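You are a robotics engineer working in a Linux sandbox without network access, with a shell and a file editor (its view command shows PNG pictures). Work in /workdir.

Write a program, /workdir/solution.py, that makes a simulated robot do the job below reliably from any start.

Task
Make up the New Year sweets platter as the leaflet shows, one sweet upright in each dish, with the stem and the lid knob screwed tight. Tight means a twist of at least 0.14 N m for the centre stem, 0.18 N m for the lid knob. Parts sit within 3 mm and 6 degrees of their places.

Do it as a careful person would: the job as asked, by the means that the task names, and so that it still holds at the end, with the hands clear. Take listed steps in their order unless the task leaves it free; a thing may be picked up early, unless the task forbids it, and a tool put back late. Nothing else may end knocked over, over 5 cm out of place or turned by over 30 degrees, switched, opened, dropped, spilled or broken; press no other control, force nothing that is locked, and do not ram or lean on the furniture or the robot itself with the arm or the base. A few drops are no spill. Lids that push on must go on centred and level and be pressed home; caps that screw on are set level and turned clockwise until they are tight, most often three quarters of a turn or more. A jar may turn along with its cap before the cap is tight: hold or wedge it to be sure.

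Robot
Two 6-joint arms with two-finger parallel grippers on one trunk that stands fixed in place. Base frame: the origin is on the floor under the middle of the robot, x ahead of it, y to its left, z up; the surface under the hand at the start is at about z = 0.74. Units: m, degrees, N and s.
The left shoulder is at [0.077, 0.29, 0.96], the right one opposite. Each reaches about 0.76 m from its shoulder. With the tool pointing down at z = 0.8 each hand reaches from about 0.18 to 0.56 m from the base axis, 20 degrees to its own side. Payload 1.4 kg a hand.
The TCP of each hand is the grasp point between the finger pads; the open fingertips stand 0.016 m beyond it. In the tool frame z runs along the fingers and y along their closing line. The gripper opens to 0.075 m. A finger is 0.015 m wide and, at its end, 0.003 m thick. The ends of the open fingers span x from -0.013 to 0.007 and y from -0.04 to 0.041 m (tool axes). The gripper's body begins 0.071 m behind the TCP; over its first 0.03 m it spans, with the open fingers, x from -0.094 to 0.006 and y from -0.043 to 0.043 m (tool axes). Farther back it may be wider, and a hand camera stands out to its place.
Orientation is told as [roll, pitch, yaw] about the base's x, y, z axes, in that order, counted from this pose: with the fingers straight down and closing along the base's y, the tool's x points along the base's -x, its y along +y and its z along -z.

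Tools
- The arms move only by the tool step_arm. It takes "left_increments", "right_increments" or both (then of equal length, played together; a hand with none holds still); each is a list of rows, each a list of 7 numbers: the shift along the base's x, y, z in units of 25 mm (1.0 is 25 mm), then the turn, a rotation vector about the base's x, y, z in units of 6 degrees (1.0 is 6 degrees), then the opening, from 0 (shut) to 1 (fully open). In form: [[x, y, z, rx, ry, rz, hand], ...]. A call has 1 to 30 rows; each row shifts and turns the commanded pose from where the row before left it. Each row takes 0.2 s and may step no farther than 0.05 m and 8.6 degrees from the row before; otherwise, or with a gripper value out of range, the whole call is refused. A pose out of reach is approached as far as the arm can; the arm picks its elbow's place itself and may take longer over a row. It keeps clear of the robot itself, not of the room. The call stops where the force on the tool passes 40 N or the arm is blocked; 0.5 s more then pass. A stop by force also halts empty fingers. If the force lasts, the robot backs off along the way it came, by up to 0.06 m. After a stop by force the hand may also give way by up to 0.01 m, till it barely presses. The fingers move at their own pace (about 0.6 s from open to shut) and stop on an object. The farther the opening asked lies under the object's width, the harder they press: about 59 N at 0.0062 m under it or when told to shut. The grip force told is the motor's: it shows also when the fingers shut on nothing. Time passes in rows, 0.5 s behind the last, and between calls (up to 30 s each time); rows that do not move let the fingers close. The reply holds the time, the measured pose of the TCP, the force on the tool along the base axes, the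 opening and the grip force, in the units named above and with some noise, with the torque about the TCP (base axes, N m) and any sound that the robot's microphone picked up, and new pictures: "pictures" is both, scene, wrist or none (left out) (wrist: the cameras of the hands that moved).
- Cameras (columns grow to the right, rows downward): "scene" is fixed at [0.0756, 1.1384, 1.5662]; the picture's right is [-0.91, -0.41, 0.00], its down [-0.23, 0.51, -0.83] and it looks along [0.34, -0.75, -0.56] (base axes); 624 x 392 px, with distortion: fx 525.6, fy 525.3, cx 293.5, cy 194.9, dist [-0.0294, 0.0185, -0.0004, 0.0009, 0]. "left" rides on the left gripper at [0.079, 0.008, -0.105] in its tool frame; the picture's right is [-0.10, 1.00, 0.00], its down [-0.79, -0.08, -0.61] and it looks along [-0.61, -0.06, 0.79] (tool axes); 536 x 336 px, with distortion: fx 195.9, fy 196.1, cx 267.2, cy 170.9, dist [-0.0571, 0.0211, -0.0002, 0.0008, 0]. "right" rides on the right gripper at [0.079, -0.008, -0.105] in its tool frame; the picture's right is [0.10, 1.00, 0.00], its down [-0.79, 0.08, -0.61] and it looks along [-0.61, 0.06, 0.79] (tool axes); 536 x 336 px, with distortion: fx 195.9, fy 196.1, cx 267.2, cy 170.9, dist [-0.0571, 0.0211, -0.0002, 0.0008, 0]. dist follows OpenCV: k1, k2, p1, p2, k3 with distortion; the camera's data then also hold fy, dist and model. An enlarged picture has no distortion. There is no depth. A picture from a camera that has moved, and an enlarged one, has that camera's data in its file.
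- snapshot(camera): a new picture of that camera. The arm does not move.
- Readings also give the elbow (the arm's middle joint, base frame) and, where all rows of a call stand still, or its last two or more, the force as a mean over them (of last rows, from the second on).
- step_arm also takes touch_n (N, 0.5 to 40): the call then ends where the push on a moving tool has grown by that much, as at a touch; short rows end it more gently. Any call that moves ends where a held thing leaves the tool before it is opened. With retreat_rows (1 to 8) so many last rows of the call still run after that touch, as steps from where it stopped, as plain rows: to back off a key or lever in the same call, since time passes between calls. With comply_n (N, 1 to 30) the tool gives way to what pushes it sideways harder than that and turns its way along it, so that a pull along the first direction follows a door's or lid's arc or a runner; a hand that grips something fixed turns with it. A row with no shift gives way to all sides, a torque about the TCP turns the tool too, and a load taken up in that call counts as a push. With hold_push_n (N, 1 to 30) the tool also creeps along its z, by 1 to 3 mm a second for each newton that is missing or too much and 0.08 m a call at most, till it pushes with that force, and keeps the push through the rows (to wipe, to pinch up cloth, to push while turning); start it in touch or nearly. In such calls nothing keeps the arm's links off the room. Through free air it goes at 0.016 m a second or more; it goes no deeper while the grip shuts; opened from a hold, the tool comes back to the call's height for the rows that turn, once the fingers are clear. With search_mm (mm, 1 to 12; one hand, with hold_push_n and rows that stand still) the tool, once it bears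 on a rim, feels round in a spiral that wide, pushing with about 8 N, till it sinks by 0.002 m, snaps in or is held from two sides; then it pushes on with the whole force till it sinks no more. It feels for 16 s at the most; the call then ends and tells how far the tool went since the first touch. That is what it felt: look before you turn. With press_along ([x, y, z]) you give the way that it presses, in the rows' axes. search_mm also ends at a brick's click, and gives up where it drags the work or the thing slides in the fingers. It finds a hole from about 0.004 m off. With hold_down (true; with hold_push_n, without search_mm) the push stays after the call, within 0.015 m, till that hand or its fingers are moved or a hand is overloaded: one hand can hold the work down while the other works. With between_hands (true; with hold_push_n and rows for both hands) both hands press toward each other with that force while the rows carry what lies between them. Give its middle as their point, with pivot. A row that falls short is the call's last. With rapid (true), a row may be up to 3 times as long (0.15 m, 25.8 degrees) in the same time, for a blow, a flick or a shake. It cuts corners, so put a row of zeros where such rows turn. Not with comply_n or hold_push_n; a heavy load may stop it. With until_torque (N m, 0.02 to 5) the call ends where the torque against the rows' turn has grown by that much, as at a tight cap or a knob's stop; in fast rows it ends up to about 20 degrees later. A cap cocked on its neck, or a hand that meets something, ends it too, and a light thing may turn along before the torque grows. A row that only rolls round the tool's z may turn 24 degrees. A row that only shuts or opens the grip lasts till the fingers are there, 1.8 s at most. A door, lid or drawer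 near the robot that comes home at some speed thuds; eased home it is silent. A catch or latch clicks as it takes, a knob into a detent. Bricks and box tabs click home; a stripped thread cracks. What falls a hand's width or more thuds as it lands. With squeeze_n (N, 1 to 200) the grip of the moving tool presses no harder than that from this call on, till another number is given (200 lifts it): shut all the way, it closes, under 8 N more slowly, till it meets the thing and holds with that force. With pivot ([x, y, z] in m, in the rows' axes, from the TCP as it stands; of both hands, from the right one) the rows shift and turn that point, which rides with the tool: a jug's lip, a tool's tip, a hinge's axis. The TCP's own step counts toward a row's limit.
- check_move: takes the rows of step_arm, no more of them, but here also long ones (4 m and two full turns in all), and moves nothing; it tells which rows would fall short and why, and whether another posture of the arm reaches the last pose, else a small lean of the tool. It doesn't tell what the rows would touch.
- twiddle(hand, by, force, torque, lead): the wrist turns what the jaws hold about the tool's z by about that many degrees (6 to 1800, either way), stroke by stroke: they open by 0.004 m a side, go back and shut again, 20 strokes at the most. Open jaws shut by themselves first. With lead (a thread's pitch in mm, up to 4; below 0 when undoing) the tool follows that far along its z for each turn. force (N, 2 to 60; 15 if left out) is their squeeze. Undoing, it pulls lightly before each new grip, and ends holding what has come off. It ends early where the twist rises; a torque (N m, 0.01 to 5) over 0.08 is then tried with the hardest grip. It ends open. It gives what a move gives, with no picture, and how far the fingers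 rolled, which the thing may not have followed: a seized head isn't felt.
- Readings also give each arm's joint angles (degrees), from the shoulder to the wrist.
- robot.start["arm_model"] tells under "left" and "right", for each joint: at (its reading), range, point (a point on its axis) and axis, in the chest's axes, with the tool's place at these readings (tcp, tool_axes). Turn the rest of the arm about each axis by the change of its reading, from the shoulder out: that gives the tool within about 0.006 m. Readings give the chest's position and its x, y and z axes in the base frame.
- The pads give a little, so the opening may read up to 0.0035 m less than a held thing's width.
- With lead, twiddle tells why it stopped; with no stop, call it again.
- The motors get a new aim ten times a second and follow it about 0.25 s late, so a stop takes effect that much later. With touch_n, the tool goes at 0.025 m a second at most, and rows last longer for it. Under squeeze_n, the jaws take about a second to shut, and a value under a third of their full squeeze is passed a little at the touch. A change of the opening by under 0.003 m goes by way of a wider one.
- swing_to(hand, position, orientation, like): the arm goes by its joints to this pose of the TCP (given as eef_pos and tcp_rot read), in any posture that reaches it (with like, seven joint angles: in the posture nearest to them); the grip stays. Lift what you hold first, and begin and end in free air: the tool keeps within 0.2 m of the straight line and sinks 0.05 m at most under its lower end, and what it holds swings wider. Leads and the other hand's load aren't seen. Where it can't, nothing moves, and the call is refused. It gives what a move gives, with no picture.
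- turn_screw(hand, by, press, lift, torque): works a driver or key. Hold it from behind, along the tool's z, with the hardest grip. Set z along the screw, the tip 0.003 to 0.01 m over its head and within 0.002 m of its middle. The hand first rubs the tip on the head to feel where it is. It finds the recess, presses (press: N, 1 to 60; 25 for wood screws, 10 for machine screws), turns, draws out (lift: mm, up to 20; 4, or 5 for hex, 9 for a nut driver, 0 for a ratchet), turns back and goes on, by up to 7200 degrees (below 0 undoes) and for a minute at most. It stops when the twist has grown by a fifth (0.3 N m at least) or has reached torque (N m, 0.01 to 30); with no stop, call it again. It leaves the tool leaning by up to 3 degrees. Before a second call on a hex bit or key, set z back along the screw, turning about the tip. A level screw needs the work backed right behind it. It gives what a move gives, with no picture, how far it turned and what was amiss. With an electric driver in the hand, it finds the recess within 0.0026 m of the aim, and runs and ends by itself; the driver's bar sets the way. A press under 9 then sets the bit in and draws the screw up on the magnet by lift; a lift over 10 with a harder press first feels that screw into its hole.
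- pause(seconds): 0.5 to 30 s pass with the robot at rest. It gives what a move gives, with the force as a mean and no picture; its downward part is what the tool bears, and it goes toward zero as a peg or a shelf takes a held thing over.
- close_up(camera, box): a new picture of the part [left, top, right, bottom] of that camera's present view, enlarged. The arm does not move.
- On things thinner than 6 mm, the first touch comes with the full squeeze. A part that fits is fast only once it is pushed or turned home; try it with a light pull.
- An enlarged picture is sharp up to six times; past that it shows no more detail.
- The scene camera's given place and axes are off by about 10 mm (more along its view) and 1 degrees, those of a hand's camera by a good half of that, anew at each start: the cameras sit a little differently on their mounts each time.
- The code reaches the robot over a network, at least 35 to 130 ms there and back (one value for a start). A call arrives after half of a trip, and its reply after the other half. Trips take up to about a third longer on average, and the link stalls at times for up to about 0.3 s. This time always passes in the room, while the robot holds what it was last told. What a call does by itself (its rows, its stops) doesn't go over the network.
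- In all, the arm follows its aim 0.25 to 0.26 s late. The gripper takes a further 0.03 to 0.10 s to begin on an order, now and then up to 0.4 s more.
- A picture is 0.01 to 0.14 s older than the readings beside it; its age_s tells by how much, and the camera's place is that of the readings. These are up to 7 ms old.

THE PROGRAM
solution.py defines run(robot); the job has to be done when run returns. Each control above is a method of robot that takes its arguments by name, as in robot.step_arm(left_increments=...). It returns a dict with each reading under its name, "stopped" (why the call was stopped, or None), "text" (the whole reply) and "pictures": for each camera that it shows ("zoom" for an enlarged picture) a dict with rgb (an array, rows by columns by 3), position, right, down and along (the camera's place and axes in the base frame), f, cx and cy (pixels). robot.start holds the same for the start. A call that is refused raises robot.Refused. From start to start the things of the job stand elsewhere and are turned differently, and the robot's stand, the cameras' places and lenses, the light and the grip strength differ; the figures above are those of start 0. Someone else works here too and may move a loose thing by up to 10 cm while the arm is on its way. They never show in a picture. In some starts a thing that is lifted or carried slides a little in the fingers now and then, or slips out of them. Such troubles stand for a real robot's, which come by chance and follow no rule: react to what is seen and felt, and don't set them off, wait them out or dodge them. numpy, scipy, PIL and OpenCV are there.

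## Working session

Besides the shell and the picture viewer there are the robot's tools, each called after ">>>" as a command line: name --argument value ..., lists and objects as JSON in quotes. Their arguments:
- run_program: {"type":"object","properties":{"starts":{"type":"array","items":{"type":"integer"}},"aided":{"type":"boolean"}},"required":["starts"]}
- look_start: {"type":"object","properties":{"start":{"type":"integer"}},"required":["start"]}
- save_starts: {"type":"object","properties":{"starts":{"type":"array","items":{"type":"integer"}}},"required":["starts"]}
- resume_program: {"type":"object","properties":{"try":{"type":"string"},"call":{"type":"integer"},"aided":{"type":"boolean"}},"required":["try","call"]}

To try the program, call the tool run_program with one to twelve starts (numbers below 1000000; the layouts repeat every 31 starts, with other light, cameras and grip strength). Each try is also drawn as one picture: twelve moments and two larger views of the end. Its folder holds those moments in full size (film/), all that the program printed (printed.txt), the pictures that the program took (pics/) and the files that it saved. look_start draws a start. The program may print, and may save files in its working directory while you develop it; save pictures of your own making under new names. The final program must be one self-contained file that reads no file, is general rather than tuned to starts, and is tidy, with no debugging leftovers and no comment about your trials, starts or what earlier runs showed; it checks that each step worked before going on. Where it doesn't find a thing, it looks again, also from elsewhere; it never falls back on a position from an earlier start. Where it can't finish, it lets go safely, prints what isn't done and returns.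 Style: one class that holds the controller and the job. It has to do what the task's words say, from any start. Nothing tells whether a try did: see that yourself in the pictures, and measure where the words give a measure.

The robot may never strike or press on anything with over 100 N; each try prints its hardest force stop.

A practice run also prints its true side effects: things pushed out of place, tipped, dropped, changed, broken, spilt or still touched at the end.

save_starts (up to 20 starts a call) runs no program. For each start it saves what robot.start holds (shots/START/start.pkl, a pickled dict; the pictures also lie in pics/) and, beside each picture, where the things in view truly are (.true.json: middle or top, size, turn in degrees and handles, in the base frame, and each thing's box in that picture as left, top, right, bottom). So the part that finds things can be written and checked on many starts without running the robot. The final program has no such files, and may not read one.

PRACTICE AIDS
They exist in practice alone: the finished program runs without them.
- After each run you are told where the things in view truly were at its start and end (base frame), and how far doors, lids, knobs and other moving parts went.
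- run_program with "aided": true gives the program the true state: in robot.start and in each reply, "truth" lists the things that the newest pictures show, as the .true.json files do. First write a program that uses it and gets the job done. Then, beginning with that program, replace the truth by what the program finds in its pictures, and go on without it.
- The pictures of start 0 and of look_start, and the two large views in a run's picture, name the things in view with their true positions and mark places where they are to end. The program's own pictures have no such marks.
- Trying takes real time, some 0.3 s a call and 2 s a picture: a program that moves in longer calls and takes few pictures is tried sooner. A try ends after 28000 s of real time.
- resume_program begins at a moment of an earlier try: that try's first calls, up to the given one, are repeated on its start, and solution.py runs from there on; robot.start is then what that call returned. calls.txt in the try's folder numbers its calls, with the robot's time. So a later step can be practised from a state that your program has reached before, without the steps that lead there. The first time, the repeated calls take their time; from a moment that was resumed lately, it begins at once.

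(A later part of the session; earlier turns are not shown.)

View /workdir/tmp/v.png

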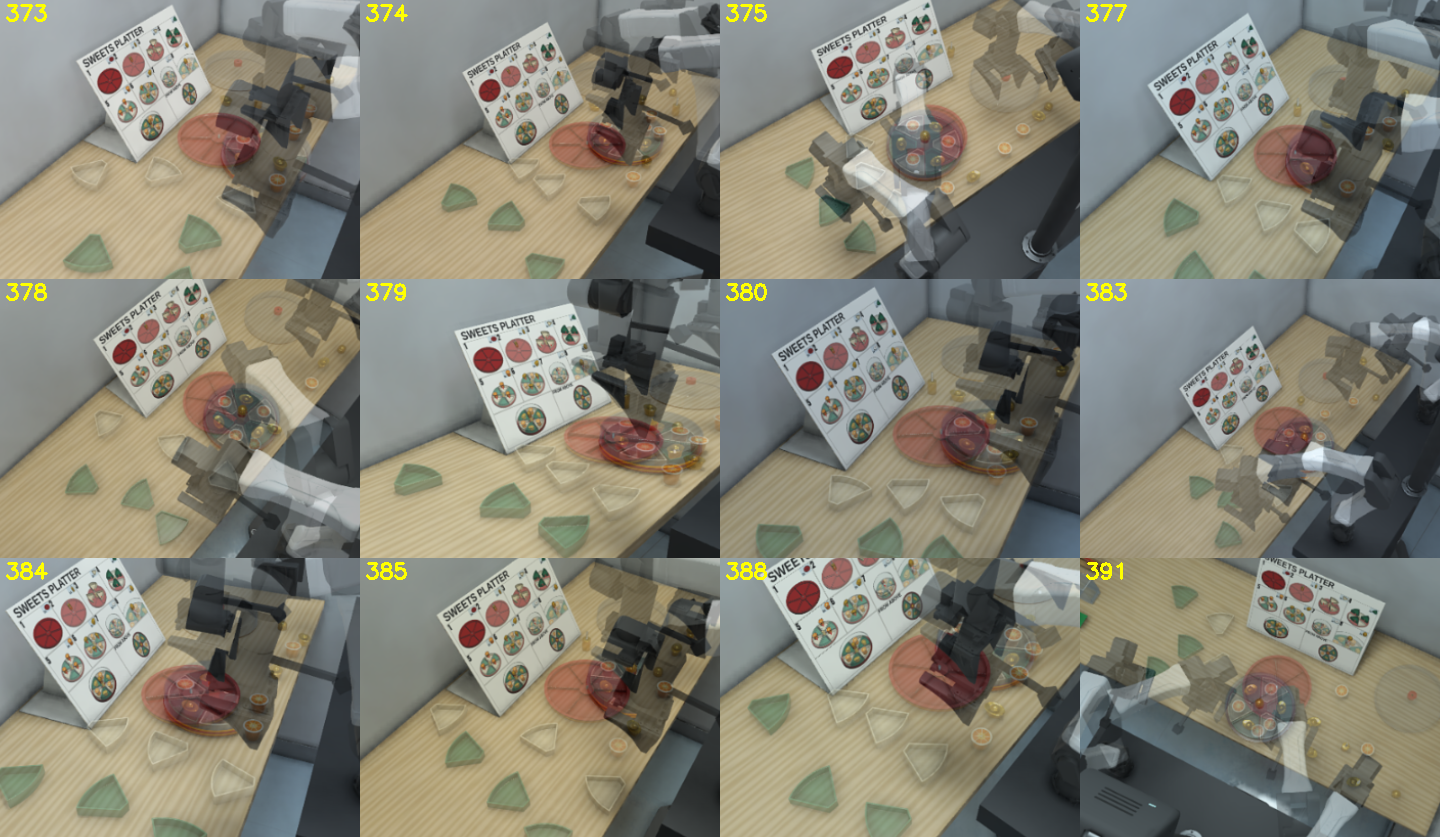

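View /workdir/runs/031_start383/film.png

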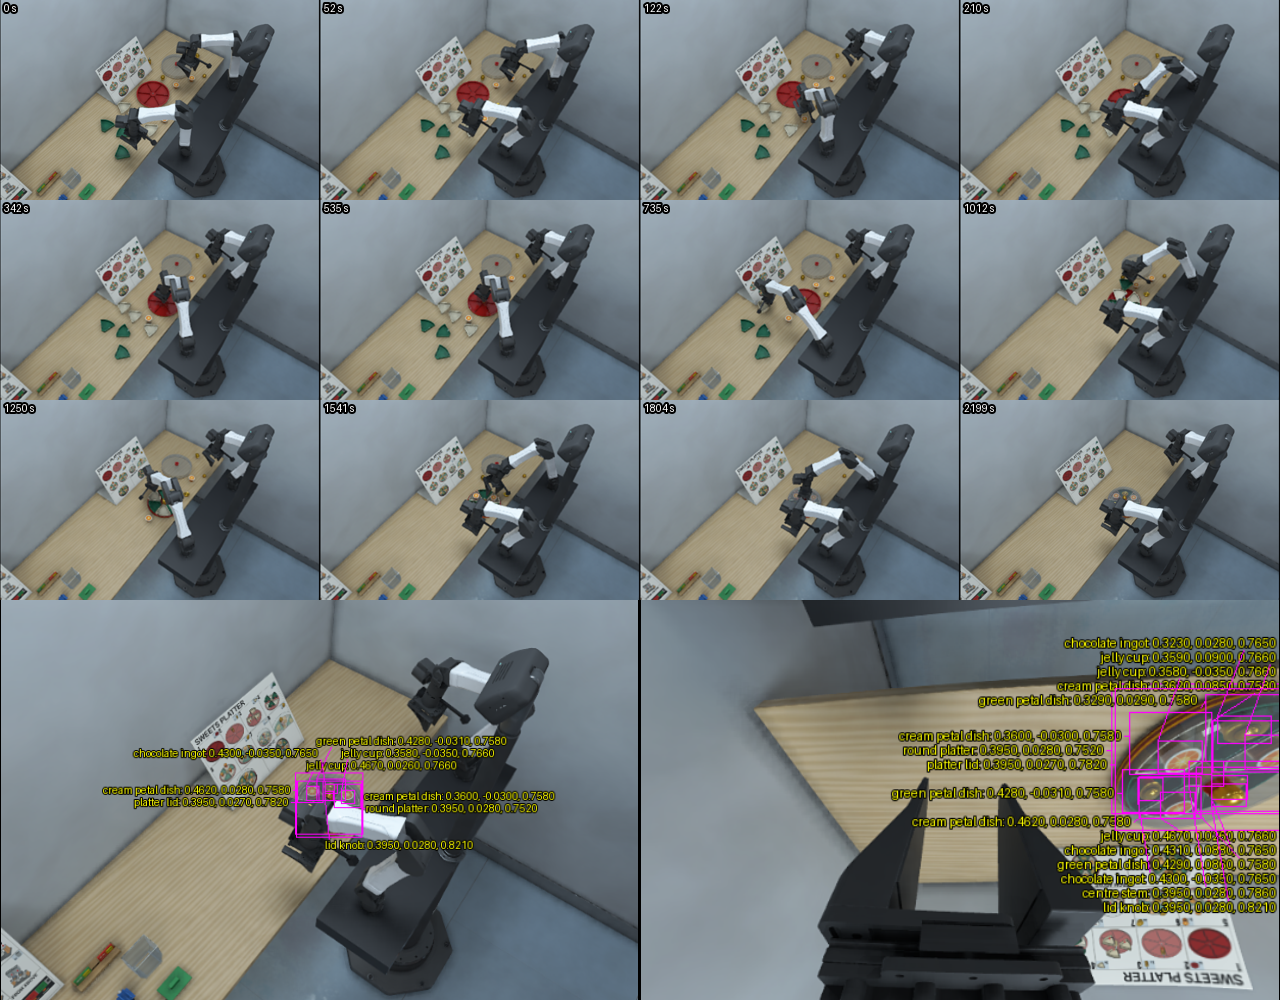

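```bash
cd /workdir; head -5 runs/031_start383/calls.txt | cut -c1-250; grep -n -i "left the tool" runs/031_*/calls.txt | cut -c1-250; cat runs/031_start383/printed.txt; grep -n -i "torque" runs/031_start383/calls.txt | cut -c1-220 | head -30; cat dev/sheet.py
```

```text
1 1.3 s swing_to
2 2.0 s swing_to
3 5.9 s step_arm
4 6.6 s swing_to
5 11.7 s step_arm
Trying again: a cream dish turned out not to be in place.
Trying again: stopped in row 10 (left hand): the held thing left the tool; the commanded pose is now the measured one.
Trying again: the jelly cup doesn't sit in its place.
Trying again: the chocolate ingot doesn't sit in its place.
The platter is made up.
"""sheet.py RUN t0 t1 [step] [zoom]: contact sheet of a final-build try's pictures between robot times -> tmp/s.png"""
import sys,glob,os,cv2,numpy as np
run=sys.argv[1];t0,t1=float(sys.argv[2]),float(sys.argv[3]);step=int(sys.argv[4]) if len(sys.argv)>4 else 1
calls=[l.split() for l in open(f'/workdir/runs/{run}/calls.txt')];pc=[c for c in calls if c[-1] in('snapshot','close_up')]
fs=sorted((f for f in glob.glob(f'/workdir/runs/{run}/pics/*.png') if '/000_' not in f),key=lambda f:int(os.path.basename(f).split('_')[0]))
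sel=[(c,f) for c,f in zip(pc,fs) if t0<=float(c[1])<=t1 and ('zoom' in sys.argv or 'zoom' not in f)][::step]
W,H=(400,250);ims=[]
for c,f in sel[:24]:
    im=cv2.imread(f);s=min(W/im.shape[1],H/im.shape[0]);im=cv2.resize(im,None,fx=s,fy=s,interpolation=cv2.INTER_AREA);o=np.zeros((H,W,3),np.uint8);o[:im.shape[0],:im.shape[1]]=im[:H,:W]
    cv2.putText(o,f'{c[0]} {c[1]}s {os.path.basename(f)[:-4]}',(4,14),0,.45,(0,255,255),1);ims.append(o)
print(len(sel));ims+=[ims[0]*0]*(-len(ims)%4);cv2.imwrite('/workdir/tmp/s.png',np.vstack([np.hstack(ims[k:k+4]) for k in range(0,len(ims),4)]))
```

```bash
cd /workdir; grep -n -i "tight\|torque\|twist" solution.py | cut -c1-170; echo; grep -n "def " solution.py | sed -n '/screw\|tight\|review/p'; awk '{print $4}' runs/031_start383/calls.txt | sort | uniq -c; python3 dev/sheet.py 031_start383 380 1300 6
```

```text
167:def gravity_torques(side, q):
211:        swing, twist = np.arctan2(y, x), heading(T[:3, :3] @ DOWN)
212:        lean = turn_of(rz(-twist) @ T[:3, :3] @ DOWN)
213:        ends.append(np.r_[np.hypot(x, y), swing, T[2, 3], swing + wrapped(twist - swing), lean])
217:    return [pose([*(base + out * rz(swing)[:2, 0]), z], rz(twist) @ rotation(lean) @ DOWN)
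218:            for out, swing, z, twist, *lean in way]
257:    return np.clip(q - GIVE * gravity_torques(side, q), JOINT_LOW + 1.5 * DEG, JOINT_HIGH - 1.5 * DEG)
262:    return ([0.34, 0.31, 0.78, 0.45, 0.69, 0.68] + np.abs(gravity_torques(side, q)) * [0, 0.11, 0, 0.5, 0, 0]) * DEG
840:    dish, middle, tight = pinches(arc + sides, 0.0125, 0.0036, (0.024, 0.01), 40), [(0, 0, 0, 0)], [(0, 0, 0, 1.5)]
843:        jelly=[*pinches(middle, 0.021, 0.043, (0.024, 0.01), 10), *pinches(tight, 0.023, 0.043, (0.012, 0.01), 10),
845:        ingot=[*pinches(middle, 0.011, 0.032, (0.024, 0.009), 10), *pinches(tight, 0.015, 0.032, (0.012, 0.009), 10),
847:        stem=[*pinches(middle, 0.015, 0.0235, (0.026, 0.018), 45), *pinches(tight, 0.022, 0.0235, (0.014, 0.012), 45),
898:TWISTS = dict(stem=0.40, knob=0.44)  # as read, which includes some 0.15 N m of the wrist's friction
923:                twist=0.0, thing=None, held=None, taken=None, misjudged=None, move=None, parked=False,
927:                                       tight=False, tried=[], misfits=0)
939:            arm.q, arm.width, arm.twist = q, reply[side + "_grip_width"], reply[side + "_ft_torque"][2]
943:        return q + np.clip(arm.play - (q - arm.q), -PLAY, PLAY) + GIVE * gravity_torques(arm.side, q)
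1583:        for aside in ASIDES[:None if thing.kind in TWISTS else 8]:
1814:        """Turns the stem or the knob clockwise, stroke by stroke, until it is tight."""
1842:            stiff = self.send(arm, aims + pushing(arm.side, arm.q, -3 * UP), True, until_torque=0.13)
1843:            if stiff and self.tighten(arm, thing, stance):
1847:            raise RuntimeError(f"the {KINDS[thing.kind].name} doesn't get tight")
1851:        thing.tight = True
1858:    def tighten(self, arm, thing, stance):
1859:        """Turns on in steps with a hard grip, pressing so that the platter stays. Tells whether it got tight."""
1866:            if turn and arm.twist > TWISTS[thing.kind]:
1868:            turn += int(np.clip(16 * (TWISTS[thing.kind] - arm.twist), 0, 5)) + 1
1881:        elif kind in TWISTS and not due[-1].tight:
1947:        undone = [KINDS[t.kind].name for t in self.things[1:] if not t.done or (t.kind in TWISTS and not t.tight)]

1679:    def review(self, kind=None):
1813:    def screw_down(self, thing):
1858:    def tighten(self, arm, thing, stance):
     84 close_up
    141 snapshot
    834 step_arm
    131 swing_to
10
```

View /workdir/tmp/s.png

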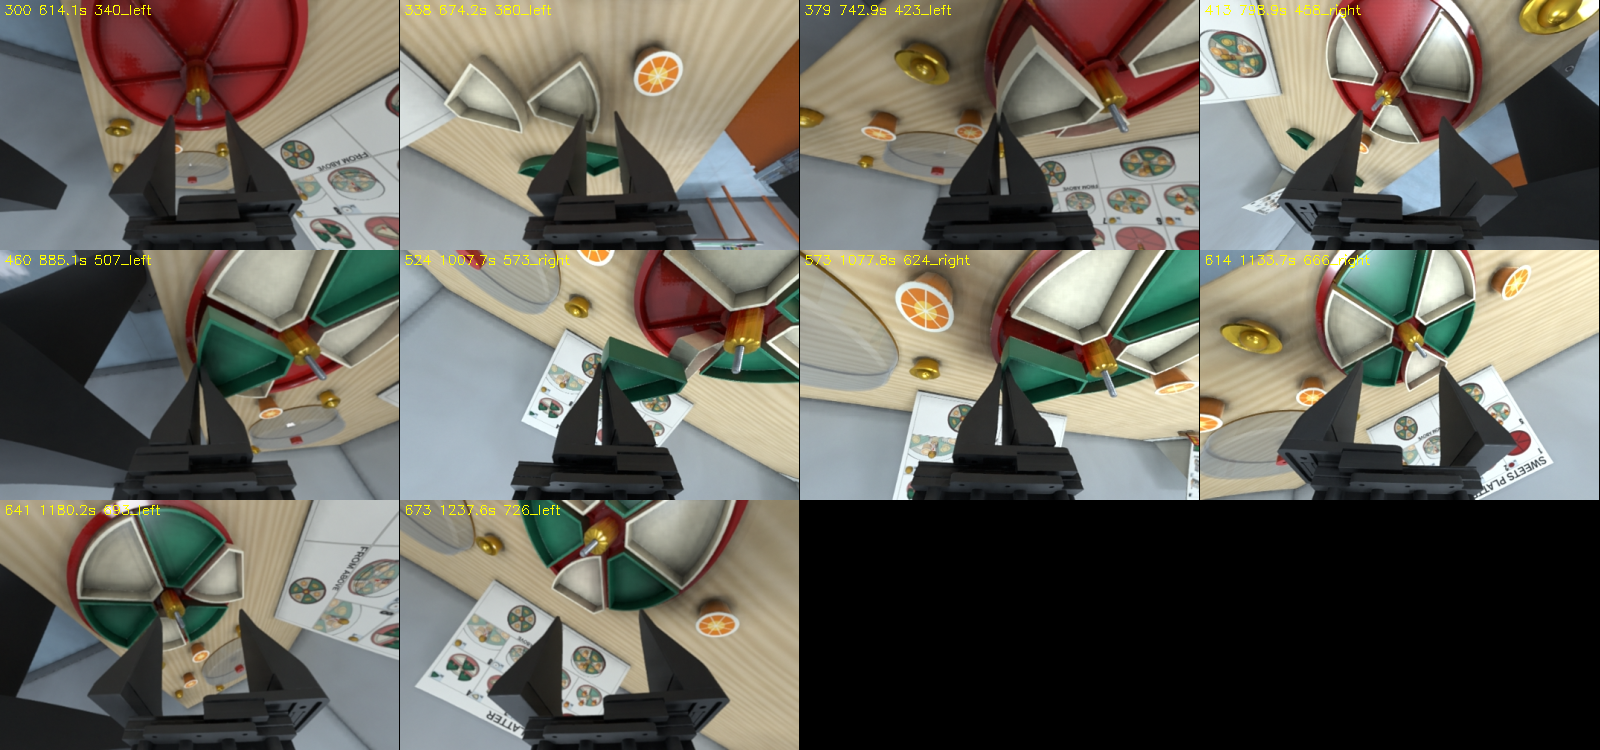

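```bash
cd /workdir; python3 dev/sheet.py 031_start383 880 1100 1; cp tmp/s.png tmp/s1.png; python3 dev/sheet.py 031_start383 1130 1420 1; cp tmp/s.png tmp/s2.png; sed -n '470,530p' runs/031_start383/calls.txt | tr '\n' ';'
```

```text
16
26
470 897.6 s step_arm;471 899.2 s step_arm;472 900.7 s step_arm;473 902.3 s step_arm;474 903.9 s step_arm;475 906.2 s step_arm;476 907.0 s step_arm;477 908.1 s step_arm;478 912.1 s step_arm;479 912.2 s snapshot;480 915.8 s swing_to;481 921.6 s step_arm;482 921.7 s snapshot;483 923.3 s step_arm;484 924.8 s step_arm;485 928.7 s step_arm;486 929.4 s step_arm;487 931.0 s step_arm;488 933.6 s step_arm;489 934.4 s swing_to;490 941.2 s step_arm;491 942.6 s step_arm;492 942.6 s close_up;493 944.2 s step_arm;494 947.3 s step_arm;495 948.0 s step_arm;496 949.0 s step_arm;497 953.0 s step_arm;498 959.5 s step_arm;499 960.2 s swing_to;500 966.7 s step_arm;501 966.7 s snapshot;502 968.7 s step_arm;503 970.2 s step_arm;504 973.9 s step_arm;505 975.4 s step_arm;506 976.3 s step_arm;507 977.8 s step_arm;508 980.4 s step_arm;509 981.2 s swing_to;510 985.3 s step_arm;511 985.3 s snapshot;512 985.7 s close_up;513 987.8 s step_arm;514 990.0 s step_arm;515 992.0 s step_arm;516 993.9 s step_arm;517 995.9 s step_arm;518 997.6 s step_arm;519 999.8 s step_arm;520 1001.7 s step_arm;521 1003.7 s step_arm;522 1005.7 s step_arm;523 1007.6 s step_arm;524 1007.7 s snapshot;525 1008.0 s close_up;526 1011.9 s step_arm;527 1014.3 s step_arm;528 1016.3 s step_arm;529 1018.2 s step_arm;530 1018.3 s snapshot;
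```

View /workdir/tmp/s1.png

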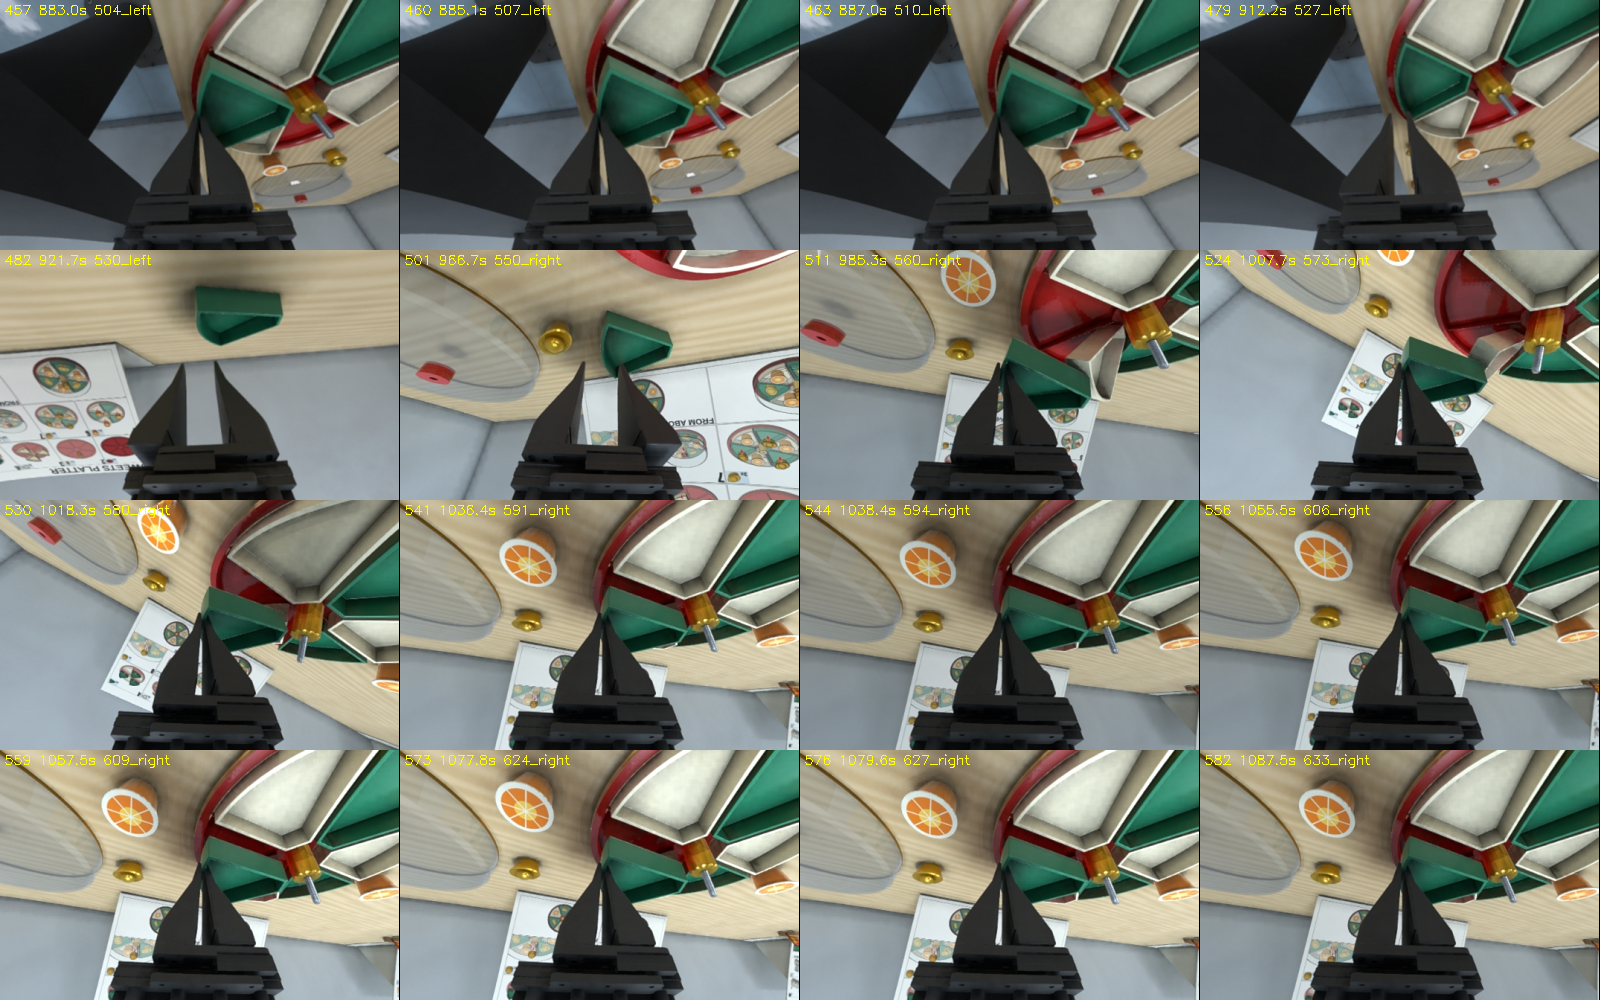

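View /workdir/tmp/s2.png

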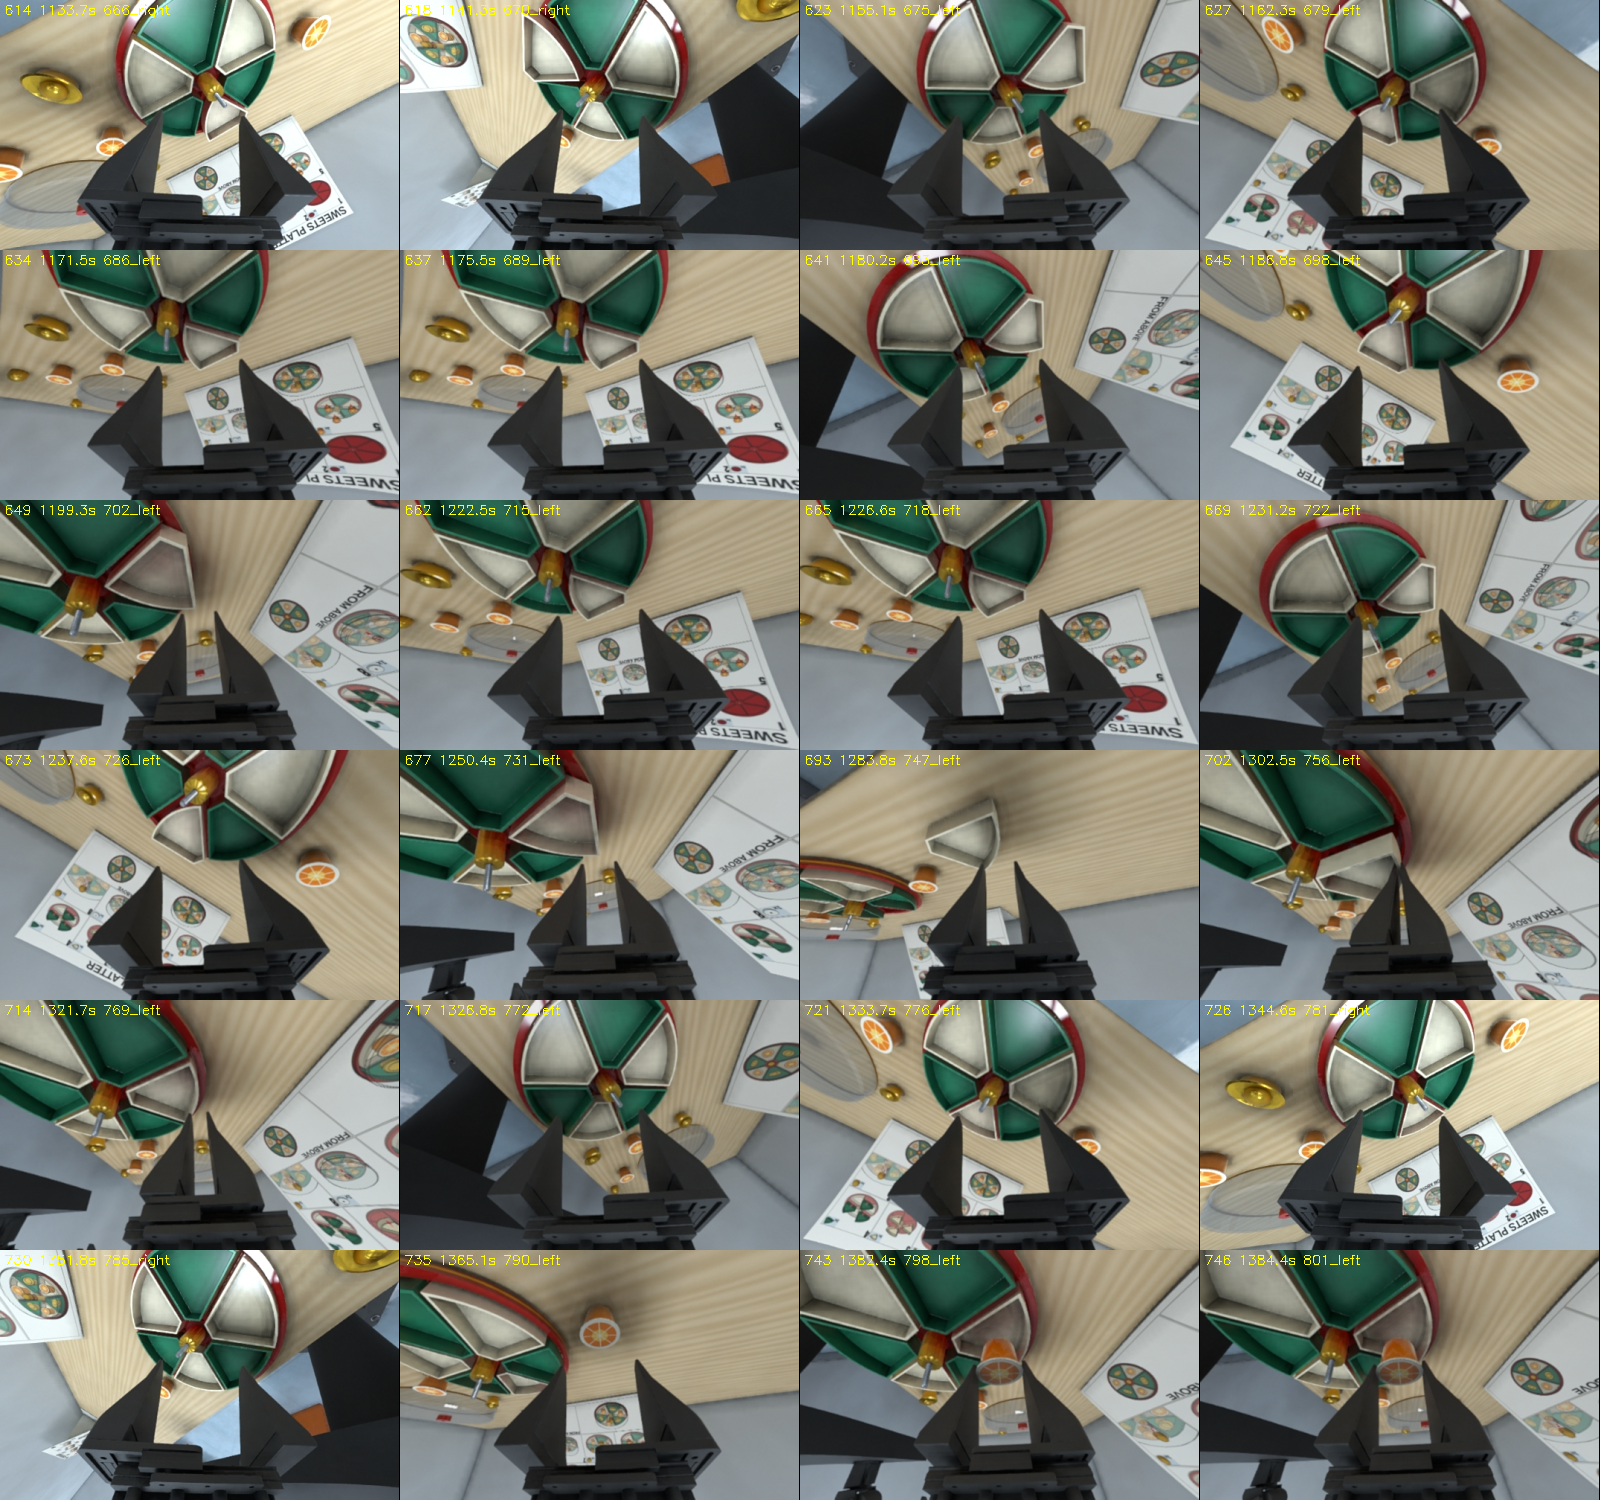

